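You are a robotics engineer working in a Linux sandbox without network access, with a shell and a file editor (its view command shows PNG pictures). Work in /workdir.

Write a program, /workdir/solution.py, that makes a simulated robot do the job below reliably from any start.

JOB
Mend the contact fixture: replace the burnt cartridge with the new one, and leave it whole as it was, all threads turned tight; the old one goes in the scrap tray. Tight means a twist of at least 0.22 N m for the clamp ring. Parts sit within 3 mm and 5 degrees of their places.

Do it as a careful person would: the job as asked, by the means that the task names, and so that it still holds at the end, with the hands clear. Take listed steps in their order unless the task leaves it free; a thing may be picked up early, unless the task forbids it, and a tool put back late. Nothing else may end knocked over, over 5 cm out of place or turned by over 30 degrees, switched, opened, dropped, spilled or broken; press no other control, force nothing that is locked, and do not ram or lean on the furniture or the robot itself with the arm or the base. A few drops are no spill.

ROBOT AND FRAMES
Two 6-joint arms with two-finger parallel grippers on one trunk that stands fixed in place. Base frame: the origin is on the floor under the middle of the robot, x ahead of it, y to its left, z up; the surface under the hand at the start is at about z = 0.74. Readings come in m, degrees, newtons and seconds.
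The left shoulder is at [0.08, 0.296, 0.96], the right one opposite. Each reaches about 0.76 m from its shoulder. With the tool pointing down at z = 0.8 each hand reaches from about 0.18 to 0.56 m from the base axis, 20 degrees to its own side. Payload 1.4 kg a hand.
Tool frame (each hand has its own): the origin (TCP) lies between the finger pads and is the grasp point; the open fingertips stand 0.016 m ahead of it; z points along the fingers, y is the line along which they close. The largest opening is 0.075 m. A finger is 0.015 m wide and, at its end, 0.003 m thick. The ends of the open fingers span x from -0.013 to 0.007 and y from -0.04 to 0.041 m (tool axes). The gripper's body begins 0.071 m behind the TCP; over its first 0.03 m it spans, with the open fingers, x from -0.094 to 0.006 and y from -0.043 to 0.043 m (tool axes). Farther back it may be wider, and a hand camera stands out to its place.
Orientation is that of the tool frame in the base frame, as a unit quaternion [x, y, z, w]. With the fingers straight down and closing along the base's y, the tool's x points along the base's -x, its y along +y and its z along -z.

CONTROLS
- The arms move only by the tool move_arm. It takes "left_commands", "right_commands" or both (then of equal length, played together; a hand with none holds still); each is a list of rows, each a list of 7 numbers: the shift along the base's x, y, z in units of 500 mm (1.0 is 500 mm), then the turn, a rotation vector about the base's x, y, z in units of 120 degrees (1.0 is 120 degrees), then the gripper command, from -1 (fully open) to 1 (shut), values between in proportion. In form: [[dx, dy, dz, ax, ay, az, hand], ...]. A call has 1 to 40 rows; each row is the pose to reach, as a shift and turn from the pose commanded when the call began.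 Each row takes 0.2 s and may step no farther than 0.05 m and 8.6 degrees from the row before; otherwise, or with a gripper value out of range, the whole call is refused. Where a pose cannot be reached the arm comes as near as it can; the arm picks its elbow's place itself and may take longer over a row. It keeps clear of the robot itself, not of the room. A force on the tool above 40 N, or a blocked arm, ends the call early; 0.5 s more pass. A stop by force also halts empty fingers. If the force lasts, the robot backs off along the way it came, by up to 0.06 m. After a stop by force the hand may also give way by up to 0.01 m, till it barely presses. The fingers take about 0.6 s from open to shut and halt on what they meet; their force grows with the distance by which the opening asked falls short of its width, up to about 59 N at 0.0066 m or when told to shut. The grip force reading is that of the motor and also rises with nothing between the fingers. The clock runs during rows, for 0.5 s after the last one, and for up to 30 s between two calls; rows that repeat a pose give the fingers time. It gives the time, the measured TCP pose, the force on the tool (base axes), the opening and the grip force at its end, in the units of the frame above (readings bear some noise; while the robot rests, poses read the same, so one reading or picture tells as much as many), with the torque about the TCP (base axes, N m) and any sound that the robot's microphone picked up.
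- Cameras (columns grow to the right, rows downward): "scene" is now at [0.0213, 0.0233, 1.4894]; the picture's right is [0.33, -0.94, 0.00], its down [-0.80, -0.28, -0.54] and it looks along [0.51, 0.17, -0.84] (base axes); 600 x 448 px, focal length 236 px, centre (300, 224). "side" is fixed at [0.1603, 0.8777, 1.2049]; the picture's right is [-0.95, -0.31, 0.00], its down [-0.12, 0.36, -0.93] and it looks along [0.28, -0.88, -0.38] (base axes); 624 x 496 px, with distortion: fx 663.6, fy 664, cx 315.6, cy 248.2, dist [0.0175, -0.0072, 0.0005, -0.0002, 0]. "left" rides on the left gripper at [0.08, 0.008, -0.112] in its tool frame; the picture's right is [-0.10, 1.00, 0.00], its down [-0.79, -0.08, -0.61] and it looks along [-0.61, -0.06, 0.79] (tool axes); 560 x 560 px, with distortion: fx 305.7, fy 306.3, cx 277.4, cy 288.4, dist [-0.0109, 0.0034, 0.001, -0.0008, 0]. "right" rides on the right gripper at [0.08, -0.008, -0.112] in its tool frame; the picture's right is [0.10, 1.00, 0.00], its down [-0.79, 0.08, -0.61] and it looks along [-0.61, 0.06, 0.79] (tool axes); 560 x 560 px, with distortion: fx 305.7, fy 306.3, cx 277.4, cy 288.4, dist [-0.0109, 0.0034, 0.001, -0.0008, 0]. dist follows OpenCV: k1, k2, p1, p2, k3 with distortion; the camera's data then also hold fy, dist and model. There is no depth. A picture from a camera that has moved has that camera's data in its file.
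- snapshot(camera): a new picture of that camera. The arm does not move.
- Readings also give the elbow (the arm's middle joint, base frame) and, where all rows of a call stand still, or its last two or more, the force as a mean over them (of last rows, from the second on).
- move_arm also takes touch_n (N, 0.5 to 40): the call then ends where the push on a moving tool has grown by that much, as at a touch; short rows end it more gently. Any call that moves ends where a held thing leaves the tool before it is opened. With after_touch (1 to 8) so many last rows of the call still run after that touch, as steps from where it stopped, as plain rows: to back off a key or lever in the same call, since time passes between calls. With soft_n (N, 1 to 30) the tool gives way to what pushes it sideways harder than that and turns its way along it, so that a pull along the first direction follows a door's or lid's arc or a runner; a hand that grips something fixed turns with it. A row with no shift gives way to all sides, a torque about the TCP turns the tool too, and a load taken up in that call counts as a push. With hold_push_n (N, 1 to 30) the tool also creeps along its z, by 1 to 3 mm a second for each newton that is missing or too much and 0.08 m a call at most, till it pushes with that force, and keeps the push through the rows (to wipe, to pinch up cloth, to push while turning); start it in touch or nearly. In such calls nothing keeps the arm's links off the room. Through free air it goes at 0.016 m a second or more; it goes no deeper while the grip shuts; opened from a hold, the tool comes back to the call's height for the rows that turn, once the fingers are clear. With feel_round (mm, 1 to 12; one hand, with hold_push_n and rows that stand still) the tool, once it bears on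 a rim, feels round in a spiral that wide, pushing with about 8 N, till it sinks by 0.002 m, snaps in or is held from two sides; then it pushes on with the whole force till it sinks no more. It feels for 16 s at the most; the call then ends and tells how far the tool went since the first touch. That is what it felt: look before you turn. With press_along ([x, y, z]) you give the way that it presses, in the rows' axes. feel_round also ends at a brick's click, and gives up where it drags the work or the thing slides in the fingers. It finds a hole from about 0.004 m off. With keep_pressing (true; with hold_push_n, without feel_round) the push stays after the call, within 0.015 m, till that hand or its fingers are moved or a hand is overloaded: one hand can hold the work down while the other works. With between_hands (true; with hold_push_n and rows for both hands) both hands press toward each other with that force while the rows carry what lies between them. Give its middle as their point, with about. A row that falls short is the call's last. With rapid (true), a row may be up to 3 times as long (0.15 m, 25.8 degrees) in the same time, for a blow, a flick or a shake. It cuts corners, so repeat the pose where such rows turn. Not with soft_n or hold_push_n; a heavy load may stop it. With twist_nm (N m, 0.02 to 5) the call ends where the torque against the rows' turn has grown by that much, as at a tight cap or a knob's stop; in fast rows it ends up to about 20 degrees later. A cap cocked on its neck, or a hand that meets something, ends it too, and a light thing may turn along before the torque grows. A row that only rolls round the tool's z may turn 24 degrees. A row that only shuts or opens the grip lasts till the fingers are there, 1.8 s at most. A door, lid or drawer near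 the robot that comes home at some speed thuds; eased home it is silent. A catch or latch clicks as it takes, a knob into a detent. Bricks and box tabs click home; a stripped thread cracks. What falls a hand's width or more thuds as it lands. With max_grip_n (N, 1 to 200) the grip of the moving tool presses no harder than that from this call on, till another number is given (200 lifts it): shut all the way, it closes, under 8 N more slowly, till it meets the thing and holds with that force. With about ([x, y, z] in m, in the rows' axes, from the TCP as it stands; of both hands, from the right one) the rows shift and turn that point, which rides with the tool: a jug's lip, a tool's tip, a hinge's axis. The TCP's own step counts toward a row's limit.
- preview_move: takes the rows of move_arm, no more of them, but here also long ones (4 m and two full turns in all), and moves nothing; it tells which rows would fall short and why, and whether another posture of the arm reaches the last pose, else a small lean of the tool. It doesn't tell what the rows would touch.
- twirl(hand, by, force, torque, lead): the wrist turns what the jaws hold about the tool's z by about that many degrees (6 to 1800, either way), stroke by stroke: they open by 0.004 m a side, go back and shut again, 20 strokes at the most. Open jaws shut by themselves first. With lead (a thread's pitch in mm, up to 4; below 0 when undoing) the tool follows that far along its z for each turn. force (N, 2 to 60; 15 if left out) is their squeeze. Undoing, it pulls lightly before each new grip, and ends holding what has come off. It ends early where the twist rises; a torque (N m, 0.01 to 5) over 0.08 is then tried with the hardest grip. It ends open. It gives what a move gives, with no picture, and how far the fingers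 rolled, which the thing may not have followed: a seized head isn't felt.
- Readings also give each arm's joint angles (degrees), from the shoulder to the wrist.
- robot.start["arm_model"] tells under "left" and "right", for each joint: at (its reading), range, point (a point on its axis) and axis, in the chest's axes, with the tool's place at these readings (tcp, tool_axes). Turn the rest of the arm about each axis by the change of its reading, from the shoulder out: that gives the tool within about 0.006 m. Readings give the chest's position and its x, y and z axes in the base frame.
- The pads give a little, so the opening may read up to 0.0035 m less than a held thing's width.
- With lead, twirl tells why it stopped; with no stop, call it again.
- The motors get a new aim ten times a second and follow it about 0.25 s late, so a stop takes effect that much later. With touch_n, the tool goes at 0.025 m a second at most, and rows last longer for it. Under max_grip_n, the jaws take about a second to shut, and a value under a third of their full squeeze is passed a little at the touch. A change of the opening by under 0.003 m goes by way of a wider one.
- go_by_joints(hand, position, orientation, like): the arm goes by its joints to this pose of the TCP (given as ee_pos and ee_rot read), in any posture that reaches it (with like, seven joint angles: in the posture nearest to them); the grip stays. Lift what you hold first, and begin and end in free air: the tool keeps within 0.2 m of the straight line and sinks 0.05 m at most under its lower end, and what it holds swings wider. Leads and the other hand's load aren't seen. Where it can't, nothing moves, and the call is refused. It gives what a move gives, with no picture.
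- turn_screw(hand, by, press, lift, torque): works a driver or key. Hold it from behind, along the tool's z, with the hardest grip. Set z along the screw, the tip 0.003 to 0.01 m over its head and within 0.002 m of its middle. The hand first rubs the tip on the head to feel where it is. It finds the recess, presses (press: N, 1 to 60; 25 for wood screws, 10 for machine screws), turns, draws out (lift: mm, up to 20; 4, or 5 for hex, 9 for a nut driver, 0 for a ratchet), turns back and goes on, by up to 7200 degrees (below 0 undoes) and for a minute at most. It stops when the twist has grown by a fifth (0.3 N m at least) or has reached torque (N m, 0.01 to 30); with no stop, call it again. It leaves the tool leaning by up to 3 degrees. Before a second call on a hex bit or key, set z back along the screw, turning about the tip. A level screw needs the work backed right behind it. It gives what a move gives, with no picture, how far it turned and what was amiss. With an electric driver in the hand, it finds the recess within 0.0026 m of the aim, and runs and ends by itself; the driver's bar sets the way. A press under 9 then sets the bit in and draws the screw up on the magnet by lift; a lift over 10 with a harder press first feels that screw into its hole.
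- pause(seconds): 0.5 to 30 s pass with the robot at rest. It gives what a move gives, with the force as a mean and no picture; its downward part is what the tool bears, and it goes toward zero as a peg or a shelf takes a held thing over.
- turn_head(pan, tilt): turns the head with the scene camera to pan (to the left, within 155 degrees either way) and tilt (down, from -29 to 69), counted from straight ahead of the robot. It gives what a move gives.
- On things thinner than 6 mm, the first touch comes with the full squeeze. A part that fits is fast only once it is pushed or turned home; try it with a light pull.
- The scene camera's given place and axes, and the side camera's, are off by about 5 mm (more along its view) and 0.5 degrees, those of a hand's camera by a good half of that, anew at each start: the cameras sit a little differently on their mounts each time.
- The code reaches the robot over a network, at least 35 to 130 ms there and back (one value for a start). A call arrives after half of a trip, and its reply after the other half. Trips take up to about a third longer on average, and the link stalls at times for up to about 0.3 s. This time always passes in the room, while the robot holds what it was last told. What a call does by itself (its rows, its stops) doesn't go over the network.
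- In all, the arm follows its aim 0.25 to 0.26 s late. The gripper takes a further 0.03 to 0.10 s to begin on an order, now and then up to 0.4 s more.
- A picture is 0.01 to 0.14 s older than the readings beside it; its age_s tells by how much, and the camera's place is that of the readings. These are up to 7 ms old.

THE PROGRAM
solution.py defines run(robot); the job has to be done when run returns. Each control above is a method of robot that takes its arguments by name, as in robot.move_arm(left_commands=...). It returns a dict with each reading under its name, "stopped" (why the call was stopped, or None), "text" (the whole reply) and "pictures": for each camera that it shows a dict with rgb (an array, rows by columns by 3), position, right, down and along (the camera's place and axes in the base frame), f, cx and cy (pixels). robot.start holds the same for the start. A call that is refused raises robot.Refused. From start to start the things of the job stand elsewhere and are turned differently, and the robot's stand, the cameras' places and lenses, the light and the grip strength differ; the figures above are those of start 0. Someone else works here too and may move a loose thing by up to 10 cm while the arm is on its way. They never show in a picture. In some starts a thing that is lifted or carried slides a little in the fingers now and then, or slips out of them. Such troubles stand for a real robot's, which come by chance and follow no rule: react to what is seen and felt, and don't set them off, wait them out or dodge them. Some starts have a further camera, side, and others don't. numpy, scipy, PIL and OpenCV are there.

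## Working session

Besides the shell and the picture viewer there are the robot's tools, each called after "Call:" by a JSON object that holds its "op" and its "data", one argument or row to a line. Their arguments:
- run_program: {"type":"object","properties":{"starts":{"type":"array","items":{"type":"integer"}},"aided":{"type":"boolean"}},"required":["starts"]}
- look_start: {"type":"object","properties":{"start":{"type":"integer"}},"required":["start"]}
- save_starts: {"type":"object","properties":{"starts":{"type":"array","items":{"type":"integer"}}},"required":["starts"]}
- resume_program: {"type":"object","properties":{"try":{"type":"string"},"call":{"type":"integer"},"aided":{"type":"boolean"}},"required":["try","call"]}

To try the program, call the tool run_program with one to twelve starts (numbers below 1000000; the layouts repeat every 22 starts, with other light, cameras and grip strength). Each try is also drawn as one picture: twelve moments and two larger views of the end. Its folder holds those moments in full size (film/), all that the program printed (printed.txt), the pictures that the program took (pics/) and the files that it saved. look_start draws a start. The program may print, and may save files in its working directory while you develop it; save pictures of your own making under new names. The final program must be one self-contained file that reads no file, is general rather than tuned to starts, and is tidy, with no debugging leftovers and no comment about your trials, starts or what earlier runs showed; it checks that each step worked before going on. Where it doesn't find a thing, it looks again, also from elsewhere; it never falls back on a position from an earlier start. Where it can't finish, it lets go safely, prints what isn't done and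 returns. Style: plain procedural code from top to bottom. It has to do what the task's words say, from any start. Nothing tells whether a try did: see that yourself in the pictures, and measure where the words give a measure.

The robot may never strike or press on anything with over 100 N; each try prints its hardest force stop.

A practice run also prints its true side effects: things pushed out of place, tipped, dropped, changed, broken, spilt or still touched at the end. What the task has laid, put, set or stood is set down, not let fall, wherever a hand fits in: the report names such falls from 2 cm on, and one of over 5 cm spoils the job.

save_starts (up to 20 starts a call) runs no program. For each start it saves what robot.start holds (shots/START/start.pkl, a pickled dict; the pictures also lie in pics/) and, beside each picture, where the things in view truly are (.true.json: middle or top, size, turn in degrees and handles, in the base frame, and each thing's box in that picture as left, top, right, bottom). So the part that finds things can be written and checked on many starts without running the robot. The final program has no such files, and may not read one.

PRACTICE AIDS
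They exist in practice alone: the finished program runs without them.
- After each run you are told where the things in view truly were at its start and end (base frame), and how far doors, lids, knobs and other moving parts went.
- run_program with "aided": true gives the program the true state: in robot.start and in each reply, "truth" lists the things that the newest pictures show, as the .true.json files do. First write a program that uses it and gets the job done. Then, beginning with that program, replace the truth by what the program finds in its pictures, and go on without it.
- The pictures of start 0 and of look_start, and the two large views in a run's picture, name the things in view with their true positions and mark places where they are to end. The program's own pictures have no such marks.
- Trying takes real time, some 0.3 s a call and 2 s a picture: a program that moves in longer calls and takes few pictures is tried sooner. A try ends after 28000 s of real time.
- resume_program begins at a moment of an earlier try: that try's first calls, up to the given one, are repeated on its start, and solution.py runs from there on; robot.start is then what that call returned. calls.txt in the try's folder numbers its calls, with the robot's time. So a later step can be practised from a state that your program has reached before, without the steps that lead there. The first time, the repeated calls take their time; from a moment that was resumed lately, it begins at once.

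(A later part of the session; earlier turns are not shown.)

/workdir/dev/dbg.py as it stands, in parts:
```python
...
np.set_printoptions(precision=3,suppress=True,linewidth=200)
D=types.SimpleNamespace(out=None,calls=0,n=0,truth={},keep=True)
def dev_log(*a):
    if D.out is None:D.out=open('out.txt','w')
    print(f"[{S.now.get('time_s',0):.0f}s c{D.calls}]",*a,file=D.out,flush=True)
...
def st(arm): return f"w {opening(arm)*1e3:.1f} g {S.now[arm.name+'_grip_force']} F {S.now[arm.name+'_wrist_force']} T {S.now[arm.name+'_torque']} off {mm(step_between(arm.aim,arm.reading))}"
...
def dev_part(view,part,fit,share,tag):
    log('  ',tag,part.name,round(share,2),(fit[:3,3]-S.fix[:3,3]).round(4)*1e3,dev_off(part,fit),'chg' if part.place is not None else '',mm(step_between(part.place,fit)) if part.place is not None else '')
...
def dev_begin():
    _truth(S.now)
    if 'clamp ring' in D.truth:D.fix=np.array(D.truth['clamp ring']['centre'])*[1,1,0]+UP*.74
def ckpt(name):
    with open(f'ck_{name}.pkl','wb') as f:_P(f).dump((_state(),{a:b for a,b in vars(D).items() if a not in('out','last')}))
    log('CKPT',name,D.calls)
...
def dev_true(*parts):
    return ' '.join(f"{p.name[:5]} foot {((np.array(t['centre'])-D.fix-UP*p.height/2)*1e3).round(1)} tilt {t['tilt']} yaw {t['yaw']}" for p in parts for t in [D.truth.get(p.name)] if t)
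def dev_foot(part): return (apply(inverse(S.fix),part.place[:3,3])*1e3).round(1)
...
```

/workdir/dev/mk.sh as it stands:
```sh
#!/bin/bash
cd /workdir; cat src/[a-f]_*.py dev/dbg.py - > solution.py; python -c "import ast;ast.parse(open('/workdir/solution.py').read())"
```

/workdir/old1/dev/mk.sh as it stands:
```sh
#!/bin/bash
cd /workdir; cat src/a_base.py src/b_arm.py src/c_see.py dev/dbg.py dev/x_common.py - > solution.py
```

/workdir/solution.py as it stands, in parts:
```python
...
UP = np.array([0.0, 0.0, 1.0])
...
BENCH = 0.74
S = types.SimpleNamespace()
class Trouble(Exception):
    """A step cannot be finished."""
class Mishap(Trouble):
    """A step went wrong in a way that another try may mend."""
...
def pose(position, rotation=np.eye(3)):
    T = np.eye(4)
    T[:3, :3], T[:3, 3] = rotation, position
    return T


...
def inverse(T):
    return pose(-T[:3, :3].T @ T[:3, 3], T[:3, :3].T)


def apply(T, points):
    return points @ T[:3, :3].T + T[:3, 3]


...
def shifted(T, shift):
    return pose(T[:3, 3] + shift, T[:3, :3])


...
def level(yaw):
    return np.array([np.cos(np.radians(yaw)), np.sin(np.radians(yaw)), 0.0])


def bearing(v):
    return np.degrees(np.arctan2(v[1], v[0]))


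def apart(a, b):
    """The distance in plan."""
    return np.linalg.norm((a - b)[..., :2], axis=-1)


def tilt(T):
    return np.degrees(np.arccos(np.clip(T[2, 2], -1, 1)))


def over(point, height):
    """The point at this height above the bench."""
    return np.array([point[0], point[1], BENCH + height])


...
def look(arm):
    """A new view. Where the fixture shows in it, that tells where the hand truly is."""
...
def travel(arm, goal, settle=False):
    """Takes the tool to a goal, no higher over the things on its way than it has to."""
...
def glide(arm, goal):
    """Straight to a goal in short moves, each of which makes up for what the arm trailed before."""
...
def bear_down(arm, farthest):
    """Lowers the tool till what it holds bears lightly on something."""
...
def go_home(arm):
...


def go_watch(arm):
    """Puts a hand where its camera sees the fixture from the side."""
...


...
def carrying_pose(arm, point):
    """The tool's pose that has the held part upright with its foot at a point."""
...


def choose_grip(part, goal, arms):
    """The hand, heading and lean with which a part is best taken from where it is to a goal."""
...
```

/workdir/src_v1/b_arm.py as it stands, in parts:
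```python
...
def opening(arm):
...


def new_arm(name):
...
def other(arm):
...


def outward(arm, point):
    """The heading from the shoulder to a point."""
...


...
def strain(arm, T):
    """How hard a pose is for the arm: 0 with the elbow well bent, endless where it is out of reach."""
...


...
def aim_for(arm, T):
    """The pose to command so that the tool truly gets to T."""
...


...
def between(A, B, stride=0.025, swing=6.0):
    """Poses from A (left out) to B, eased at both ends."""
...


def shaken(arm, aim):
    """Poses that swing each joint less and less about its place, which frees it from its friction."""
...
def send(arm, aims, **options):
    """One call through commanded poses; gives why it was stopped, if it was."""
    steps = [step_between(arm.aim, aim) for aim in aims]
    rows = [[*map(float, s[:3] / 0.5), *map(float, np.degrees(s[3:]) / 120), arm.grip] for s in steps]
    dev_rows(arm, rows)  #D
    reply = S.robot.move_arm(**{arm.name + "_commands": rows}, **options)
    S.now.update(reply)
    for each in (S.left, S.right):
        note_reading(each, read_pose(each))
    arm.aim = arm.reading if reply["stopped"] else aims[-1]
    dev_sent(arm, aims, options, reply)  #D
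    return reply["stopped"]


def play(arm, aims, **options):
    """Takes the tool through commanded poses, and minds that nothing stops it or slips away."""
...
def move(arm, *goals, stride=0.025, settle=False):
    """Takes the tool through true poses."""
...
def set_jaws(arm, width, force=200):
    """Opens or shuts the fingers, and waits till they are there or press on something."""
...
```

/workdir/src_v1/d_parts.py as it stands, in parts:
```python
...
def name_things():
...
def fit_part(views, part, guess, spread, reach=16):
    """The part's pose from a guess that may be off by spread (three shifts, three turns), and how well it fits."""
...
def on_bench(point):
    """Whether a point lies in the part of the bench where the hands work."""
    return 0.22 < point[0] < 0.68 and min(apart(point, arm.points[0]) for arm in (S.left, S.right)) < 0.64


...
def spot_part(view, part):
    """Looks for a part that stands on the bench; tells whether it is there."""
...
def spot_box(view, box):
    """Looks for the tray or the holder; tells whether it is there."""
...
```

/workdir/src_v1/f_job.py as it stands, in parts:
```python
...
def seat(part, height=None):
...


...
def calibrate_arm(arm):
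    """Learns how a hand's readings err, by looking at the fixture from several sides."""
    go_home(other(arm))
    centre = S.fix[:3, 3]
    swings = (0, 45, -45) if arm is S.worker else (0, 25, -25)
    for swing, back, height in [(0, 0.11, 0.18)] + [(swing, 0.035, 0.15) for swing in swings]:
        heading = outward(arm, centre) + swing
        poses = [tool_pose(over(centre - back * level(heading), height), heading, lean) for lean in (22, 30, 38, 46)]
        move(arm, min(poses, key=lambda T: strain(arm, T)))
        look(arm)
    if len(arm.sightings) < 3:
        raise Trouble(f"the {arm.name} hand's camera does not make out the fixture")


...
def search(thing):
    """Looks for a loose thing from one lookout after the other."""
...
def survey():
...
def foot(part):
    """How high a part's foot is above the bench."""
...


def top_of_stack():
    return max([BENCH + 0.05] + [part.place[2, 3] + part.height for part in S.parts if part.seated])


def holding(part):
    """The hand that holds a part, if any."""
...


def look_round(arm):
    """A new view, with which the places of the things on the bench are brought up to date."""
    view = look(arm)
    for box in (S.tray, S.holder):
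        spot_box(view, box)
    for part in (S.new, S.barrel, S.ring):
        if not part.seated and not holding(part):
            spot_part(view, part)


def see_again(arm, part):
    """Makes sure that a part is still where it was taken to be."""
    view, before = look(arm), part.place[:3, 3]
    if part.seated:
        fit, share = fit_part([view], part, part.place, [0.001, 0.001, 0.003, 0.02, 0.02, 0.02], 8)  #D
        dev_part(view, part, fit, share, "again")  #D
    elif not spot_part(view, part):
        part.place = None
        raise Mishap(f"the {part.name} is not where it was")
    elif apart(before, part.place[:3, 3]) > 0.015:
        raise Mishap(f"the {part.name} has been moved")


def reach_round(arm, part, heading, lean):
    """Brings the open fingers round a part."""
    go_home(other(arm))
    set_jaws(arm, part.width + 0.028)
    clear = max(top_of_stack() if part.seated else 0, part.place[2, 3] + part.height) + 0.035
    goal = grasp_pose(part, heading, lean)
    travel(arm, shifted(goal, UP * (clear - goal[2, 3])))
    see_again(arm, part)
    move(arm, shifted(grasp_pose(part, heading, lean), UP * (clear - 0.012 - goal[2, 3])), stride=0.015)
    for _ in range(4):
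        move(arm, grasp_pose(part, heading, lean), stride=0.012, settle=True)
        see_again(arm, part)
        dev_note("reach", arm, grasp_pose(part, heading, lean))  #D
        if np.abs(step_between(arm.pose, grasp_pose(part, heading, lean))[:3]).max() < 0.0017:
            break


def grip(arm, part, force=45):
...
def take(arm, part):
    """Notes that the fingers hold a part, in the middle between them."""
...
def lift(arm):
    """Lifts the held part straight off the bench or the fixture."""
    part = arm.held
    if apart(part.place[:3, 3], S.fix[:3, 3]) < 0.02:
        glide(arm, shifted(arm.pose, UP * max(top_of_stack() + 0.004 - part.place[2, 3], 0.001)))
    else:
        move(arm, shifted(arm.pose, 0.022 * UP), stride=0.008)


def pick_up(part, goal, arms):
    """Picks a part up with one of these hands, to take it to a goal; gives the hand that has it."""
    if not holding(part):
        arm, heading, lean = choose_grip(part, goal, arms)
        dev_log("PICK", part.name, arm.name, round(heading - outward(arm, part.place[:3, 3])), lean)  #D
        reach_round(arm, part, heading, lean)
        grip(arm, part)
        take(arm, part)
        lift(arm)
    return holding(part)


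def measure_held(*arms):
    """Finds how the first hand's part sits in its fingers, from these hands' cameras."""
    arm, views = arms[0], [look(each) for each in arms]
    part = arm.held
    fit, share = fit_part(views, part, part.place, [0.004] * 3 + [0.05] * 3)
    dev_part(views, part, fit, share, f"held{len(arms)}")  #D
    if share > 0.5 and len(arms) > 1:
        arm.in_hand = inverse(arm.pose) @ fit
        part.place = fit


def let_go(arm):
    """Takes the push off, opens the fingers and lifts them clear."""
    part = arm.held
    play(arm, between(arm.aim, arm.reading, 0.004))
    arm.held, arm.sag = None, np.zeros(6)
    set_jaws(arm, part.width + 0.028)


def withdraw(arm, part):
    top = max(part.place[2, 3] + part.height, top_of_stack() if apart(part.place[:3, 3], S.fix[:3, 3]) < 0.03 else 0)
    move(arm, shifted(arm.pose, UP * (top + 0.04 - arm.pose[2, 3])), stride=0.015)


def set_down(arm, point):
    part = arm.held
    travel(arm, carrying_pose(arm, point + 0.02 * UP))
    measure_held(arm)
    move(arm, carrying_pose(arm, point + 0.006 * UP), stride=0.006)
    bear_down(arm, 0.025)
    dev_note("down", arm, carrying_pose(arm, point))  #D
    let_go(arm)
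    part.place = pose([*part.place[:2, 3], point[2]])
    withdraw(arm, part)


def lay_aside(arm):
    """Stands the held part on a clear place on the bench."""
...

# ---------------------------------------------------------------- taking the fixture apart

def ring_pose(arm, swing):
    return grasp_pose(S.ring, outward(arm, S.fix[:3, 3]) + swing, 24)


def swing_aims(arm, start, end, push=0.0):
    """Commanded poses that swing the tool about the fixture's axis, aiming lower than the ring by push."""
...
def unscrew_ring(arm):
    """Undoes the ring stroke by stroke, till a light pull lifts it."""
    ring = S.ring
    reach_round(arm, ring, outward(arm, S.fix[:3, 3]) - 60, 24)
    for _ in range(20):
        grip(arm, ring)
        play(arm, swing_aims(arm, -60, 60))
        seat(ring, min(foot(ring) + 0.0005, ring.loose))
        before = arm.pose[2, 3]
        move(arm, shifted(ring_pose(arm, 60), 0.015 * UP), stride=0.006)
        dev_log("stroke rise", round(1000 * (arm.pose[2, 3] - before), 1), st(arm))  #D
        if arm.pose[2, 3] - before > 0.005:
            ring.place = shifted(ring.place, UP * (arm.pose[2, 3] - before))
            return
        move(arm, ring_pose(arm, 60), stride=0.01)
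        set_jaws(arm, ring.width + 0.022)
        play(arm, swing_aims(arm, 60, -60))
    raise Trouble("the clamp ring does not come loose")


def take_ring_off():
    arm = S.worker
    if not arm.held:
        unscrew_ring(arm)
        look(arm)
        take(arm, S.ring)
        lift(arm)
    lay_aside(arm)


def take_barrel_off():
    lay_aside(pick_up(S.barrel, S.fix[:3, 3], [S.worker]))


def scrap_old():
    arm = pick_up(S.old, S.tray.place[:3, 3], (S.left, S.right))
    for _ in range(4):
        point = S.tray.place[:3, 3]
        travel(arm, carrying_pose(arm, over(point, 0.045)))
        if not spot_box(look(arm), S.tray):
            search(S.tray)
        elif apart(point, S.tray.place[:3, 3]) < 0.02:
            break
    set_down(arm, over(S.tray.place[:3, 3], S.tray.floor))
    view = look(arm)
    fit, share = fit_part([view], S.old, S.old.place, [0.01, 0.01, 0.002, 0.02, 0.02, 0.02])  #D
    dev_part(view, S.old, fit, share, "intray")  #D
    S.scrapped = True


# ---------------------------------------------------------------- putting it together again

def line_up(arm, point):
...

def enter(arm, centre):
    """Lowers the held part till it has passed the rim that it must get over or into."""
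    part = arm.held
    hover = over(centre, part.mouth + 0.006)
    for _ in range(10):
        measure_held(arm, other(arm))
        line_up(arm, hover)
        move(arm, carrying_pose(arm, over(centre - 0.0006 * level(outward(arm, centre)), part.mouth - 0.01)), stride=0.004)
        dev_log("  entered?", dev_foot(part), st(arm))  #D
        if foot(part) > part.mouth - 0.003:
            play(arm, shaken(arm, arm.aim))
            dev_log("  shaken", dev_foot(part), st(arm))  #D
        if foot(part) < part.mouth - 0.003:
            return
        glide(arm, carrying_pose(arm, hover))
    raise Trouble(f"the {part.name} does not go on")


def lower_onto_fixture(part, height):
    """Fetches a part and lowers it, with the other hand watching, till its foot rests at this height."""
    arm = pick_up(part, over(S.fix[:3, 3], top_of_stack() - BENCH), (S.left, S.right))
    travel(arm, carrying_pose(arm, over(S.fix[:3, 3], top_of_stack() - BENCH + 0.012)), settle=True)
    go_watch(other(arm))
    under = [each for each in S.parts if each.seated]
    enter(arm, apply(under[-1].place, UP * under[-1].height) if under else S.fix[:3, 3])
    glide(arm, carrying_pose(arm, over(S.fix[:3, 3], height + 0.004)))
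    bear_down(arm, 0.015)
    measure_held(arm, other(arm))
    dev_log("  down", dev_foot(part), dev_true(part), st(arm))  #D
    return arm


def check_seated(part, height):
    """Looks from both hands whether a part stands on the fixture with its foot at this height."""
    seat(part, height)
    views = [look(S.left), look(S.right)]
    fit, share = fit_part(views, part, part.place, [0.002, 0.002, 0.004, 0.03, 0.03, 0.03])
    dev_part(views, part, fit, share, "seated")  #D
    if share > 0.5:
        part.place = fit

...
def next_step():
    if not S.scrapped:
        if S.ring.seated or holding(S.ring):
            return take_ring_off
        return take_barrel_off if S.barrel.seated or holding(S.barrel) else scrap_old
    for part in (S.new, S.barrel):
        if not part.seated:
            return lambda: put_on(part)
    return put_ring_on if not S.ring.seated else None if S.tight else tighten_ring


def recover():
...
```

```bash
cd /workdir; cat > /tmp/s1.py <<'E'
import glob,re,numpy as np,collections
R=collections.defaultdict(list)
for f in sorted(glob.glob('runs/01[89]*/out.txt')+glob.glob('runs/020*/out.txt')):
    k=0;j=0
    for l in open(f):
        m=re.search(r'   down \[(.*?)\] (\w+) .*foot \[(.*?)\]',l)
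        if m:R['down '+m[2]].append(np.r_[np.array(m[1].split(),float),np.array(m[3].split(),float)])
        m=re.search(r'seated (\w+) \w+ ([\d.]+) \[(.*?)\] .*tilt ([\d.]+)/([\d.]+)',l)
        if m:
            j+=1;R[f'seated{j} '+m[1]].append(np.r_[float(m[2]),np.array(m[3].split(),float),float(m[4]),float(m[5])])
    tot=sum(60-int(re.search(r'stroke (-?\d+)',l)[1]) for l in open(f) if re.search(r'stroke -?\d+',l))
    R['turned'].append([tot]);R['unscrew strokes'].append([sum('stroke rise' in l for l in open(f))])
np.set_printoptions(precision=2,suppress=True)
for k,v in R.items():
    v=np.array(v);print(k,len(v),'min',v.min(0),'max',v.max(0))
E
python /tmp/s1.py; grep -h 'stroke rise' runs/020*/out.txt | awk '{print $5}' | sort -n | uniq -c | tr '\n' ';'; cat shots/0/pics/*scene*.true.json 2>/dev/null | head -c 2500; ls shots/0 shots/0/pics
```

```text
down new 27 min [ 0.  -0.9 32.9  0.   0.  33.5] max [ 1.2  0.6 35.2  0.   1.  35.5]
seated1 new 27 min [ 0.68 -0.2  -0.4  32.9   0.    0.  ] max [ 0.9  0.8  0.2 33.6  0.4  0. ]
down guide 27 min [ 0.2 -1.  49.9  0.  -1.  50. ] max [ 1.4  1.  50.5  1.   1.  50. ]
seated2 guide 27 min [ 0.58 -0.1  -0.9  49.7   0.    0.  ] max [ 0.91  1.4   0.7  50.2   0.5   0.  ]
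down clamp 27 min [-0.3 -0.9 46.   0.   0.  46.5] max [ 1.   0.2 46.5  0.   0.  46.5]
seated3 clamp 27 min [ 0.63 -0.2  -0.5  46.    0.    0.  ] max [ 0.86  0.6   0.4  46.4   0.3   0.  ]
seated4 clamp 27 min [ 0.64 -0.5  -0.5  41.6   0.1   0.  ] max [ 0.79  0.2   0.2  42.1   0.6   0.  ]
turned 27 min [1083] max [1093]
unscrew strokes 27 min [9] max [10]
      1 -0.2;      1 0.0;      1 0.1;      4 0.3;      4 0.4;      3 0.5;      6 0.6;     12 0.7;      9 0.8;     14 0.9;     20 1.0;      9 1.1;     12 1.2;      4 1.3;      1 1.4;      2 1.6;      1 1.7;      1 5.4;      1 5.8;      1 6.2;      1 6.3;      1 6.6;      1 6.8;      1 7.3;      1 7.4;      1 7.5;      1 8.0;      1 8.2;      1 9.4;{"time_s": 0.0, "things": [{"name": "new cartridge", "centre": [0.384, 0.128, 0.76], "size": [0.016, 0.016, 0.041], "yaw": -145.0, "tilt": 0, "foot_top_z": [0.74, 0.781], "box": [304, 241, 309, 249]}, {"name": "guide barrel", "centre": [0.48, 0.1, 0.814], "size": [0.033, 0.033, 0.048], "yaw": -90.0, "tilt": 0, "foot_top_z": [0.79, 0.838], "box": [320, 209, 328, 222]}, {"name": "clamp ring", "centre": [0.48, 0.1, 0.79], "size": [0.045, 0.045, 0.017], "yaw": -90.0, "tilt": 0, "foot_top_z": [0.782, 0.799], "box": [316, 214, 330, 227]}, {"name": "scrap tray", "top": [0.49, 0.3, 0.744], "size": [0.12, 0.09], "yaw": -90.0}, {"name": "scrap tray", "centre": [0.49, 0.3, 0.754], "size": [0.13, 0.1, 0.028], "yaw": -90.0, "tilt": 0, "foot_top_z": [0.74, 0.768], "box": [252, 195, 293, 225]}, {"name": "spares holder", "centre": [0.49, -0.08, 0.749], "size": [0.076, 0.042, 0.018], "yaw": -90.0, "tilt": 0, "foot_top_z": [0.74, 0.758], "box": [359, 231, 365, 242]}]}shots/0:
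pics
start.pkl

shots/0/pics:
000_left.json
000_left.png
000_left.true.json
000_right.json
000_right.png
000_right.true.json
000_scene.json
000_scene.png
000_scene.true.json
000_side.json
000_side.png
000_side.true.json
```

View /workdir/start0/pics/000_scene.png

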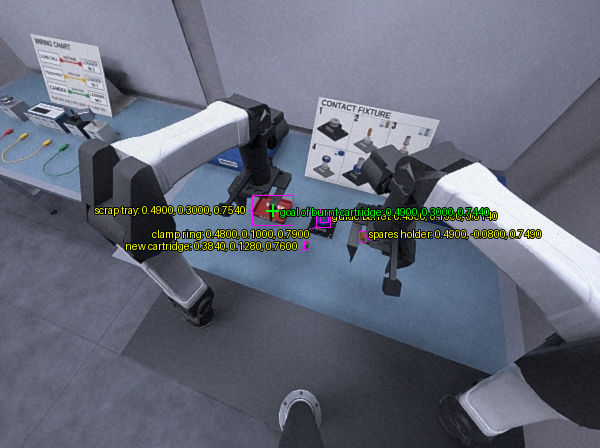

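```bash
cd /workdir
python - <<'E'
import re
p='/workdir/src/f_job.py';s=open(p).read()
a=s.index('def measure_held');b=s.index('def let_go')
s=s[:a]+'''def measure_held(arm):
    """Finds from both hands' cameras how a part sits in the fingers; tells whether they made it out."""
    part, views = arm.held, [look(arm), look(other(arm))]
    for reach in (16, 36):
        fit, share = fit_part(views, part, part.place, [reach / 4000] * 3 + [reach / 320] * 3, reach)
        dev_part(views, part, fit, share, "held2")  #D
        if share > 0.5:
            part.place, arm.in_hand = fit, inverse(arm.pose) @ fit
            return True
    return False


'''+s[b:]
s=s.replace('''    measure_held(arm)
    move(arm, carrying_pose(arm, point + 0.006''','''    look(arm)
    move(arm, carrying_pose(arm, point + 0.006''')
a=s.index('def scrap_old');b=s.index('# ---------------------------------------------------------------- putting it')
s=s[:a]+'''def scrap_old():
    arm = pick_up(S.old, S.tray.place[:3, 3], (S.left, S.right))
    for _ in range(4):
        point = S.tray.place[:3, 3]
        travel(arm, carrying_pose(arm, over(point, 0.045)))
        if not spot_box(look(arm), S.tray):
            search(S.tray)
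        elif apart(point, S.tray.place[:3, 3]) < 0.02:
            break
    set_down(arm, over(S.tray.place[:3, 3], S.tray.floor))
    spot_box(look(arm), S.tray)
    if not in_tray(S.old):
        raise Mishap("the burnt cartridge is not in the tray")


'''+s[b:]
s=s.replace('''def look_round(arm):''','''def in_tray(part):
    middle = apply(inverse(S.tray.place) @ part.place, UP * part.height / 2)
    return not holding(part) and (np.abs(middle[:2]) < np.array(S.tray.size) / 2).all() and middle[2] < 0.03


def look_round(arm):''')
a=s.index('def enter(');
s=s[:a]+'''def enter(arm, centre):
    """Lowers the held part onto the fixture till it has passed the rim that it must get over or into."""
    part = arm.held
    hover = over(centre, part.mouth + 0.006)
    for _ in range(6):
        if not measure_held(arm) or strain(arm, carrying_pose(arm, hover)) == np.inf:
            break
        line_up(arm, hover)
        move(arm, carrying_pose(arm, over(centre - 0.0006 * level(outward(arm, centre)), part.mouth - 0.01)), stride=0.004)
        dev_log("  entered?", dev_foot(part), st(arm))  #D
        if foot(part) > part.mouth - 0.003:
            play(arm, shaken(arm, arm.aim))
            dev_log("  shaken", dev_foot(part), st(arm))  #D
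        if foot(part) < part.mouth - 0.003:
            return
        glide(arm, carrying_pose(arm, hover))
    lay_aside(arm)
    raise Mishap(f"the {part.name} does not go on with this grip")


def check_seated(part, height):
    """Looks from both hands whether a part stands square on the fixture with its foot at this height."""
    seat(part, height)
    views = [look(S.left), look(S.right)]
    fit, share = fit_part(views, part, part.place, [0.002, 0.002, 0.004, 0.03, 0.03, 0.03])
    dev_part(views, part, fit, share, "seated")  #D
    if share < 0.35:
        part.place, part.seated = None, False
        raise Mishap(f"the {part.name} is not to be seen on the fixture")
    part.place = fit
    if apart(fit[:3, 3], S.fix[:3, 3]) > 0.0028 or abs(foot(part) - height) > 0.002 or tilt(fit) > 4:
        part.seated = False
        raise Mishap(f"the {part.name} does not sit right")


def put_on(part, height):
    """Fetches a part and lowers it onto the fixture, with the other hand watching, till its foot rests at this height."""
    arm = pick_up(part, over(S.fix[:3, 3], top_of_stack() - BENCH), (S.left, S.right))
    travel(arm, carrying_pose(arm, over(S.fix[:3, 3], top_of_stack() - BENCH + 0.012)), settle=True)
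    go_watch(other(arm))
    under = [each for each in S.parts if each.seated]
    enter(arm, apply(under[-1].place, UP * under[-1].height) if under else S.fix[:3, 3])
    glide(arm, carrying_pose(arm, over(S.fix[:3, 3], height + 0.004)))
    bear_down(arm, 0.015)
    look(arm)
    dev_log("  down", dev_foot(part), dev_true(part), st(arm))  #D
    if foot(part) > height + 0.004:
        raise Mishap(f"the {part.name} does not go all the way down")
    let_go(arm)
    seat(part, height)
    withdraw(arm, part)
    check_seated(part, height)


def feel_tight(arm, swing):
    """Turns the ring on in small steps till it takes about twice the twist asked for; tells whether it did."""
    twists = [0, 0]
    while swing > -70 and np.mean(twists[-2:]) < 0.45:
        swing -= 2
        play(arm, between(arm.aim, aim_for(arm, ring_pose(arm, swing))) * 3)
        twists.append(S.now[arm.name + "_torque"][2])
    dev_log("twists", twists, round(swing), st(arm))  #D
    return np.mean(twists[-2:]) >= 0.45


def ring_swing(arm):
    return (bearing(arm.pose[:3, 1]) - 90 - outward(arm, S.fix[:3, 3]) + 180) % 360 - 180


def tighten_ring():
    """Screws the ring down stroke by stroke. Where it does not get tight at its seat, it is taken off again."""
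    arm, ring, tight = S.worker, S.ring, False
    reach_round(arm, ring, outward(arm, S.fix[:3, 3]) + 60, 24)
    for _ in range(14):
        grip(arm, ring)
        if send(arm, swing_aims(arm, 60, -60, 0.003), twist_nm=0.25):
            tight = feel_tight(arm, ring_swing(arm))
        swing = ring_swing(arm)
        seat(ring, max(foot(ring) - 0.0015 * (60 - swing) / 360, ring.seat))
        dev_log("stroke", round(swing), dev_foot(ring), st(arm))  #D
        play(arm, between(arm.aim, arm.reading, 0.004))
        set_jaws(arm, ring.width + 0.022)
        if tight:
            break
        play(arm, swing_aims(arm, swing, 60))
    withdraw(arm, ring)
    go_watch(other(arm))
    check_seated(ring, foot(ring))
    if not tight or foot(ring) > ring.seat + 0.0015:
        take_ring_off()
        raise Mishap("the clamp ring did not take its thread")
    S.tight = True


# ---------------------------------------------------------------- the job

def mend():
    """Does, in their order, the steps that are still to be done."""
    if not in_tray(S.old) and not S.new.seated:
        if S.ring.seated or holding(S.ring):
            take_ring_off()
        if S.barrel.seated or holding(S.barrel):
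            take_barrel_off()
        scrap_old()
    for part, height in ((S.new, S.new.seat), (S.barrel, S.barrel.seat), (S.ring, S.ring.loose)):
        if not part.seated:
            ckpt(str(D.calls))  #D
            put_on(part, height)
    ckpt(str(D.calls))  #D
    tighten_ring()


def rise(arm):
    """Lifts a hand clear of the things round it."""
    if arm.held and opening(arm) < arm.held.width - 0.005:
        arm.held.place, arm.held, arm.sag = None, None, np.zeros(6)
    if arm.held:
        lift(arm)
    else:
        set_jaws(arm, 0.075)
        move(arm, shifted(arm.pose, UP * max(BENCH + 0.14 - arm.pose[2, 3], 0.001)), stride=0.015)


def recover():
    """Frees the hands after a mishap and finds again what has been lost."""
    for arm in (S.left, S.right):
        rise(arm)
    for part in S.parts:
        if part.place is None:
            search(part)


def work():
    for attempt in range(10):
        try:
            if attempt:
                recover()
            return mend()
        except Mishap as mishap:
            print(f"Mishap: {mishap}.")
            dev_log("MISHAP", mishap)  #D
    raise Trouble("too much went wrong")


def leave():
    """Sets down whatever a hand still holds, and takes the hands away from the work."""
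    for arm in (S.left, S.right):
        try:
            rise(arm)
            if arm.held:
                lay_aside(arm)
            go_home(arm)
        except Trouble as trouble:
            print(f"The {arm.name} hand did not get clear: {trouble}.")


def steps_left():
    scrapped = S.old.place is not None and S.tray.place is not None and in_tray(S.old)
    steps = [("put the burnt cartridge in the scrap tray", scrapped), ("put the new cartridge in", S.new.seated),
             ("put the guide barrel back", S.new.seated and S.barrel.seated), ("screw the clamp ring tight", S.tight)]
    return [step for step, done in steps if not done]


def run(robot):
    S.robot, S.now, S.tight, S.fix = robot, dict(robot.start), False, None
    S.left, S.right = new_arm("left"), new_arm("right")
    name_things()
    dev_begin()  #D
    try:
        survey()
        work()
    except Trouble as trouble:
        print(f"Giving up: {trouble}.")
        dev_log("TROUBLE", trouble)  #D
    if S.fix is not None:
        leave()
    print(f"Not done: {'; '.join(steps_left())}." if steps_left() else "The fixture is mended.")
'''
s=s.replace('''    if part.seated:
        fit, share = fit_part([view], part, part.place, [0.001, 0.001, 0.003, 0.02, 0.02, 0.02], 8)  #D
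        dev_part(view, part, fit, share, "again")  #D
    elif not spot_part(view, part):
        part.place = None
        raise Mishap(f"the {part.name} is not where it was")
    elif apart''','''    if on_fixture(part):
        return
    if not spot_part(view, part):
        part.place = None
        raise Mishap(f"the {part.name} is not where it was")
    if apart''')
s=s.replace('''def top_of_stack():''','''def on_fixture(part):
    return apart(part.place[:3, 3], S.fix[:3, 3]) < 0.03


def top_of_stack():''')
s=s.replace("if apart(part.place[:3, 3], S.fix[:3, 3]) < 0.02:","if on_fixture(part):").replace("top_of_stack() if apart(part.place[:3, 3], S.fix[:3, 3]) < 0.03 else 0","top_of_stack() if on_fixture(part) else 0").replace("top_of_stack() if part.seated else 0","top_of_stack() if on_fixture(part) else 0")
open(p,'w').write(s)
p='/workdir/src/b_arm.py';s=open(p).read()
s=s.replace('''    reply = S.robot.move_arm(**{arm.name + "_commands": rows}, **options)
''','''    try:
        reply = S.robot.move_arm(**{arm.name + "_commands": rows}, **options)
    except S.robot.Refused as refusal:
        raise Mishap(f"a move was refused ({refusal})") from refusal
''')
open(p,'w').write(s)
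p='/workdir/src/d_parts.py';s=open(p).read()
s=s.replace("return 0.22 < point[0]","return 0.19 < point[0]")
open(p,'w').write(s)
E
dev/mk.sh </dev/null; cat > dev/final.sh <<'E'
#!/bin/bash
cd /workdir; cat src/[a-f]_*.py | grep -v '#D$' > solution.py; python -m pyflakes solution.py 2>/dev/null; python -c "import ast;ast.parse(open('/workdir/solution.py').read())"; wc -l solution.py
E
chmod +x dev/final.sh; sed -i 's/^D=types.SimpleNamespace(out=None,calls=0,n=0,truth={},keep=True)/D=types.SimpleNamespace(out=None,calls=0,n=0,truth={},keep=True)/' dev/dbg.py; df -h /workdir | tail -1; du -sh runs; python -m pyflakes --version; nproc
```

```text
/dev/vda        252G  5.6G   76G   7% /
3.9G	runs
2
python3.13: No module named pyflakes
```

```bash
cd /workdir; python - <<'E'
p='/workdir/src/f_job.py';s=open(p).read()
a=s.index('# ---------------------------------------------------------------- taking the fixture apart');b=s.index('def take_ring_off');c=s.index('def scrap_old')
ringcode=s[s.index('def ring_pose'):b]
s=s[:a]+s[c:]
a=s.index('def pick_up');b=s.index('def measure_held')
s=s[:a]+ringcode+'''def pick_up(part, goal, arms):
    """Picks a part up with one of these hands, to take it to a goal; gives the hand that has it."""
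    if holding(part):
        return holding(part)
    if part is S.ring and on_fixture(part):
        arm = S.worker
        unscrew_ring(arm)
    else:
        arm, heading, lean = choose_grip(part, goal, arms)
        dev_log("PICK", part.name, arm.name, round(heading - outward(arm, part.place[:3, 3])), lean)  #D
        reach_round(arm, part, heading, lean)
        grip(arm, part)
    take(arm, part)
    lift(arm)
    return arm


'''+s[b:]
s=s.replace('''            ring.place = shifted(ring.place, UP * (arm.pose[2, 3] - before))
''','''            ring.place = shifted(ring.place, UP * (arm.pose[2, 3] - before))
            look(arm)
''')
s=s.replace('''        take_ring_off()
        raise Mishap("the clamp ring did not''','''        ring.seated = False
        raise Mishap("the clamp ring did not''')
s=s.replace('''    if not in_tray(S.old) and not S.new.seated:
        if S.ring.seated or holding(S.ring):
            take_ring_off()
        if S.barrel.seated or holding(S.barrel):
            take_barrel_off()
        scrap_old()
''','''    if not S.scrapped:
        for part in (S.ring, S.barrel):
            if on_fixture(part) or holding(part):
                ckpt(str(D.calls))  #D
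                lay_aside(pick_up(part, S.fix[:3, 3], [S.worker] if on_fixture(part) else [holding(part)]))
        ckpt(str(D.calls))  #D
        if not in_tray(S.old):
            scrap_old()
        S.scrapped = True
''').replace("[S.worker] if on_fixture(part) else [holding(part)]","[S.worker]")
s=s.replace('''    scrapped = S.old.place is not None and S.tray.place is not None and in_tray(S.old)
''','').replace('scrap tray", scrapped)','scrap tray", S.scrapped)').replace("S.robot, S.now, S.tight, S.fix = robot, dict(robot.start), False, None","S.robot, S.now, S.fix, S.scrapped, S.tight = robot, dict(robot.start), None, False, False")
open(p,'w').write(s)
E
dev/mk.sh </dev/null
cat > dev/names.py <<'E'
# undefined / unused names in solution.py
import ast,builtins,sys
t=ast.parse(open('/workdir/solution.py').read())
top={n.name for n in t.body if isinstance(n,(ast.FunctionDef,ast.ClassDef))}
st={n.id for n in ast.walk(t) if isinstance(n,ast.Name) and isinstance(n.ctx,ast.Store)}|{a.arg for n in ast.walk(t) if isinstance(n,ast.arguments) for a in n.args+n.kwonlyargs+[x for x in(n.vararg,n.kwarg) if x]}|{(a.asname or a.name) for n in ast.walk(t) if isinstance(n,(ast.Import,ast.ImportFrom)) for a in n.names}|{n.name for n in ast.walk(t) if isinstance(n,(ast.FunctionDef,ast.ExceptHandler))}
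ld={n.id for n in ast.walk(t) if isinstance(n,ast.Name) and isinstance(n.ctx,ast.Load)}
print('undefined',ld-st-top-set(dir(builtins)));print('unused top',top-ld)
for f in t.body:
    if isinstance(f,ast.FunctionDef):
        s={n.id for n in ast.walk(f) if isinstance(n,ast.Name) and isinstance(n.ctx,ast.Store)}|{a.arg for a in f.args.args};l={n.id for n in ast.walk(f) if isinstance(n,ast.Name) and isinstance(n.ctx,ast.Load)}
        if s-l-{'_'}:print('unused in',f.name,s-l-{'_'})
        if s&top:print('shadows',f.name,s&top)
E
python dev/names.py
```

```text
undefined set()
unused top {'run', 'tr', 'restore'}
shadows behind_cylinder {'enter'}
unused in dev_sent {'aims', 'options'}
unused in dev_part {'view'}
```

Call:
{"op": "run_program", "data": {
  "starts": [300,301,302,303,304,305,306,307,308,309,310,311]
}}

```text
start 300: the program ran to its end; ended at 587 s after 352 calls; force stops 0; side effects: none; picture: runs/022_start300/film.png
truly, at the start (base frame, m): new cartridge middle [0.43, -0.296, 0.76], turned 57.0 degrees; guide barrel middle [0.48, -0.05, 0.814], turned -90.0 degrees; clamp ring middle [0.48, -0.05, 0.79], turned -90.0 degrees; scrap tray top [0.49, 0.15, 0.744], turned -90.0 degrees; spares holder middle [0.49, -0.23, 0.749], turned -90.0 degrees; scrap tray middle [0.49, 0.15, 0.754], turned -90.0 degrees
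truly, at the end (base frame, m): new cartridge middle [0.48, -0.05, 0.794], turned 87.0 degrees; guide barrel middle [0.48, -0.05, 0.814], turned -93.0 degrees; clamp ring middle [0.48, -0.05, 0.79], turned -42.0 degrees; burnt cartridge middle [0.502, 0.143, 0.764], turned -69.0 degrees; scrap tray top [0.49, 0.15, 0.744], turned -90.0 degrees; spares holder middle [0.49, -0.23, 0.749], turned -90.0 degrees; scrap tray middle [0.49, 0.15, 0.754], turned -90.0 degrees
Mishap: the clamp ring is not where it was.
The fixture is mended.

start 301: the program ran to its end; ended at 586 s after 345 calls; force stops 0; side effects: none; picture: runs/022_start301/film.png
truly, at the start (base frame, m): new cartridge middle [0.421, -0.118, 0.76], turned -136.0 degrees; guide barrel middle [0.48, 0.0, 0.814], turned -90.0 degrees; clamp ring middle [0.48, 0.0, 0.79], turned -90.0 degrees; scrap tray top [0.49, 0.2, 0.744], turned -90.0 degrees; scrap tray middle [0.49, 0.2, 0.754], turned -90.0 degrees; spares holder middle [0.49, -0.18, 0.749], turned -90.0 degrees
truly, at the end (base frame, m): new cartridge middle [0.48, 0.0, 0.794], turned -128.0 degrees; guide barrel middle [0.48, 0.0, 0.814], turned -90.0 degrees; clamp ring middle [0.48, 0.0, 0.79], turned -48.0 degrees; burnt cartridge middle [0.5, 0.198, 0.764], turned -68.0 degrees; scrap tray top [0.49, 0.2, 0.744], turned -90.0 degrees; scrap tray middle [0.49, 0.2, 0.754], turned -90.0 degrees; spares holder middle [0.49, -0.18, 0.749], turned -90.0 degrees
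The fixture is mended.

start 302: the program ran to its end; ended at 626 s after 368 calls; force stops 0; side effects: none; picture: runs/022_start302/film.png
truly, at the start (base frame, m): new cartridge middle [0.422, -0.268, 0.76], turned -173.0 degrees; guide barrel middle [0.48, -0.05, 0.814], turned -90.0 degrees; clamp ring middle [0.48, -0.05, 0.79], turned -90.0 degrees; scrap tray top [0.49, 0.15, 0.744], turned -90.0 degrees; scrap tray middle [0.49, 0.15, 0.754], turned -90.0 degrees; spares holder middle [0.49, -0.23, 0.749], turned -90.0 degrees
truly, at the end (base frame, m): new cartridge middle [0.48, -0.05, 0.794], turned -137.0 degrees; guide barrel middle [0.48, -0.05, 0.814], turned -88.0 degrees; clamp ring middle [0.48, -0.05, 0.79], turned -50.0 degrees; burnt cartridge middle [0.503, 0.143, 0.764], turned -70.0 degrees; scrap tray top [0.49, 0.15, 0.744], turned -90.0 degrees; spares holder middle [0.49, -0.23, 0.749], turned -90.0 degrees; scrap tray middle [0.49, 0.15, 0.754], turned -90.0 degrees
Mishap: the new cartridge is not where it was.
The fixture is mended.

start 303: the program ran to its end; ended at 361 s after 241 calls; force stops 0; side effects: none; picture: runs/022_start303/film.png
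truly, at the start (base frame, m): new cartridge middle [0.314, -0.003, 0.76], turned 128.0 degrees; guide barrel middle [0.48, 0.05, 0.814], turned -90.0 degrees; clamp ring middle [0.48, 0.05, 0.79], turned -90.0 degrees; scrap tray top [0.49, 0.25, 0.744], turned -90.0 degrees; scrap tray middle [0.49, 0.25, 0.754], turned -90.0 degrees; spares holder middle [0.49, -0.13, 0.749], turned -90.0 degrees
truly, at the end (base frame, m): new cartridge middle [0.48, 0.05, 0.794], turned 148.0 degrees; guide barrel middle [0.432, -0.021, 0.754], turned -75.0 degrees; clamp ring middle [0.381, 0.092, 0.749], turned -151.0 degrees; burnt cartridge middle [0.497, 0.25, 0.764], turned -65.0 degrees; scrap tray top [0.49, 0.25, 0.744], turned -90.0 degrees; scrap tray middle [0.49, 0.25, 0.754], turned -90.0 degrees; spares holder middle [0.49, -0.13, 0.749], turned -90.0 degrees
Mishap: the guide barrel slipped out of the fingers.
Giving up: the guide barrel is not to be seen.
Not done: put the guide barrel back; screw the clamp ring tight.

start 304: the program ran to its end; ended at 589 s after 352 calls; force stops 0; side effects: none; picture: runs/022_start304/film.png
truly, at the start (base frame, m): new cartridge middle [0.408, 0.035, 0.76], turned -65.0 degrees; guide barrel middle [0.53, 0.1, 0.814], turned -90.0 degrees; clamp ring middle [0.53, 0.1, 0.79], turned -90.0 degrees; scrap tray top [0.54, 0.3, 0.744], turned -90.0 degrees; scrap tray middle [0.54, 0.3, 0.754], turned -90.0 degrees; spares holder middle [0.54, -0.08, 0.749], turned -90.0 degrees
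truly, at the end (base frame, m): new cartridge middle [0.53, 0.1, 0.794], turned -51.0 degrees; guide barrel middle [0.53, 0.1, 0.814], turned -89.0 degrees; clamp ring middle [0.53, 0.1, 0.79], turned -49.0 degrees; burnt cartridge middle [0.548, 0.302, 0.764], turned -66.0 degrees; scrap tray top [0.54, 0.3, 0.744], turned -90.0 degrees; scrap tray middle [0.54, 0.3, 0.754], turned -90.0 degrees; spares holder middle [0.54, -0.08, 0.749], turned -90.0 degrees
The fixture is mended.

start 305: the program ran to its end; ended at 636 s after 361 calls; force stops 0; side effects: none; picture: runs/022_start305/film.png
truly, at the start (base frame, m): new cartridge middle [0.561, 0.001, 0.76], turned -132.0 degrees; guide barrel middle [0.48, -0.1, 0.814], turned -90.0 degrees; clamp ring middle [0.48, -0.1, 0.79], turned -90.0 degrees; scrap tray top [0.49, 0.1, 0.744], turned -90.0 degrees; scrap tray middle [0.49, 0.1, 0.754], turned -90.0 degrees; spares holder middle [0.49, -0.28, 0.749], turned -90.0 degrees
truly, at the end (base frame, m): new cartridge middle [0.48, -0.1, 0.794], turned -144.0 degrees; guide barrel middle [0.48, -0.099, 0.814], turned -90.0 degrees; clamp ring middle [0.48, -0.1, 0.79], turned -55.0 degrees; burnt cartridge middle [0.505, 0.092, 0.764], turned -71.0 degrees; scrap tray top [0.49, 0.1, 0.744], turned -90.0 degrees; spares holder middle [0.49, -0.28, 0.749], turned -90.0 degrees; scrap tray middle [0.49, 0.1, 0.754], turned -90.0 degrees
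The fixture is mended.

start 306: the program ran to its end; ended at 611 s after 352 calls; force stops 0; side effects: none; picture: runs/022_start306/film.png
truly, at the start (base frame, m): new cartridge middle [0.555, -0.221, 0.76], turned -119.0 degrees; guide barrel middle [0.48, -0.05, 0.814], turned -90.0 degrees; clamp ring middle [0.48, -0.05, 0.79], turned -90.0 degrees; scrap tray top [0.49, 0.15, 0.744], turned -90.0 degrees; spares holder middle [0.49, -0.23, 0.749], turned -90.0 degrees; scrap tray middle [0.49, 0.15, 0.754], turned -90.0 degrees
truly, at the end (base frame, m): new cartridge middle [0.48, -0.05, 0.794], turned -96.0 degrees; guide barrel middle [0.48, -0.05, 0.814], turned -91.0 degrees; clamp ring middle [0.48, -0.05, 0.79], turned -45.0 degrees; burnt cartridge middle [0.501, 0.147, 0.764], turned -68.0 degrees; scrap tray top [0.49, 0.15, 0.744], turned -90.0 degrees; spares holder middle [0.49, -0.23, 0.749], turned -90.0 degrees; scrap tray middle [0.49, 0.15, 0.754], turned -90.0 degrees
Mishap: the clamp ring has been moved.
The fixture is mended.

start 307: the program ran to its end; ended at 584 s after 338 calls; force stops 0; side effects: none; picture: runs/022_start307/film.png
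truly, at the start (base frame, m): new cartridge middle [0.553, 0.168, 0.76], turned 175.0 degrees; guide barrel middle [0.48, 0.1, 0.814], turned -90.0 degrees; clamp ring middle [0.48, 0.1, 0.79], turned -90.0 degrees; scrap tray top [0.49, 0.3, 0.744], turned -90.0 degrees; scrap tray middle [0.49, 0.3, 0.754], turned -90.0 degrees; spares holder middle [0.49, -0.08, 0.749], turned -90.0 degrees
truly, at the end (base frame, m): new cartridge middle [0.48, 0.1, 0.794], turned 168.0 degrees; guide barrel middle [0.48, 0.1, 0.814], turned -90.0 degrees; clamp ring middle [0.48, 0.1, 0.79], turned -63.0 degrees; burnt cartridge middle [0.497, 0.301, 0.764], turned -64.0 degrees; scrap tray top [0.49, 0.3, 0.744], turned -90.0 degrees; scrap tray middle [0.49, 0.3, 0.754], turned -90.0 degrees; spares holder middle [0.49, -0.08, 0.749], turned -90.0 degrees
The fixture is mended.

start 308: the program ran to its end; ended at 581 s after 348 calls; force stops 0; side effects: none; picture: runs/022_start308/film.png
truly, at the start (base frame, m): new cartridge middle [0.384, 0.128, 0.76], turned -145.0 degrees; guide barrel middle [0.48, 0.1, 0.814], turned -90.0 degrees; clamp ring middle [0.48, 0.1, 0.79], turned -90.0 degrees; scrap tray top [0.49, 0.3, 0.744], turned -90.0 degrees; scrap tray middle [0.49, 0.3, 0.754], turned -90.0 degrees; spares holder middle [0.49, -0.08, 0.749], turned -90.0 degrees
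truly, at the end (base frame, m): new cartridge middle [0.48, 0.1, 0.794], turned -142.0 degrees; guide barrel middle [0.48, 0.1, 0.814], turned -89.0 degrees; clamp ring middle [0.48, 0.1, 0.79], turned -166.0 degrees; burnt cartridge middle [0.497, 0.3, 0.764], turned -64.0 degrees; scrap tray top [0.49, 0.3, 0.744], turned -90.0 degrees; scrap tray middle [0.49, 0.3, 0.754], turned -90.0 degrees; spares holder middle [0.49, -0.08, 0.749], turned -90.0 degrees
The fixture is mended.

start 309: the program ran to its end; ended at 603 s after 358 calls; force stops 0; side effects: none; picture: runs/022_start309/film.png
truly, at the start (base frame, m): new cartridge middle [0.541, -0.167, 0.76], turned 121.0 degrees; guide barrel middle [0.48, -0.05, 0.814], turned -90.0 degrees; clamp ring middle [0.48, -0.05, 0.79], turned -90.0 degrees; scrap tray top [0.49, 0.15, 0.744], turned -90.0 degrees; scrap tray middle [0.49, 0.15, 0.754], turned -90.0 degrees; spares holder middle [0.49, -0.23, 0.749], turned -90.0 degrees
truly, at the end (base frame, m): new cartridge middle [0.48, -0.05, 0.794], turned 135.0 degrees; guide barrel middle [0.48, -0.05, 0.814], turned -90.0 degrees; clamp ring middle [0.48, -0.05, 0.79], turned -54.0 degrees; burnt cartridge middle [0.506, 0.143, 0.764], turned -71.0 degrees; scrap tray top [0.49, 0.15, 0.744], turned -90.0 degrees; spares holder middle [0.49, -0.23, 0.749], turned -90.0 degrees; scrap tray middle [0.49, 0.15, 0.754], turned -90.0 degrees
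Mishap: the clamp ring is not where it was.
The fixture is mended.

start 310: the program ran to its end; ended at 634 s after 373 calls; force stops 0; side effects: none; picture: runs/022_start310/film.png
truly, at the start (base frame, m): new cartridge middle [0.388, -0.041, 0.76], turned -151.0 degrees; guide barrel middle [0.48, 0.0, 0.814], turned -90.0 degrees; clamp ring middle [0.48, 0.0, 0.79], turned -90.0 degrees; scrap tray top [0.49, 0.2, 0.744], turned -90.0 degrees; scrap tray middle [0.49, 0.2, 0.754], turned -90.0 degrees; spares holder middle [0.49, -0.18, 0.749], turned -90.0 degrees
truly, at the end (base frame, m): new cartridge middle [0.48, 0.0, 0.794], turned -155.0 degrees; guide barrel middle [0.48, 0.0, 0.814], turned -91.0 degrees; clamp ring middle [0.48, 0.0, 0.79], turned -46.0 degrees; burnt cartridge middle [0.504, 0.192, 0.764], turned -68.0 degrees; scrap tray top [0.49, 0.2, 0.744], turned -90.0 degrees; spares holder middle [0.49, -0.18, 0.749], turned -90.0 degrees; scrap tray middle [0.49, 0.2, 0.754], turned -90.0 degrees
The fixture is mended.

start 311: the program ran to its end; ended at 609 s after 349 calls; force stops 0; side effects: none; picture: runs/022_start311/film.png
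truly, at the start (base frame, m): new cartridge middle [0.391, -0.169, 0.76], turned -97.0 degrees; guide barrel middle [0.48, -0.05, 0.814], turned -90.0 degrees; clamp ring middle [0.48, -0.05, 0.79], turned -90.0 degrees; scrap tray top [0.49, 0.15, 0.744], turned -90.0 degrees; scrap tray middle [0.49, 0.15, 0.754], turned -90.0 degrees; spares holder middle [0.49, -0.23, 0.749], turned -90.0 degrees
truly, at the end (base frame, m): new cartridge middle [0.48, -0.05, 0.794], turned -90.0 degrees; guide barrel middle [0.48, -0.05, 0.814], turned -90.0 degrees; clamp ring middle [0.48, -0.05, 0.79], turned -52.0 degrees; burnt cartridge middle [0.501, 0.144, 0.764], turned -70.0 degrees; scrap tray top [0.49, 0.15, 0.744], turned -90.0 degrees; spares holder middle [0.49, -0.23, 0.749], turned -90.0 degrees; scrap tray middle [0.49, 0.15, 0.754], turned -90.0 degrees
The fixture is mended.
```

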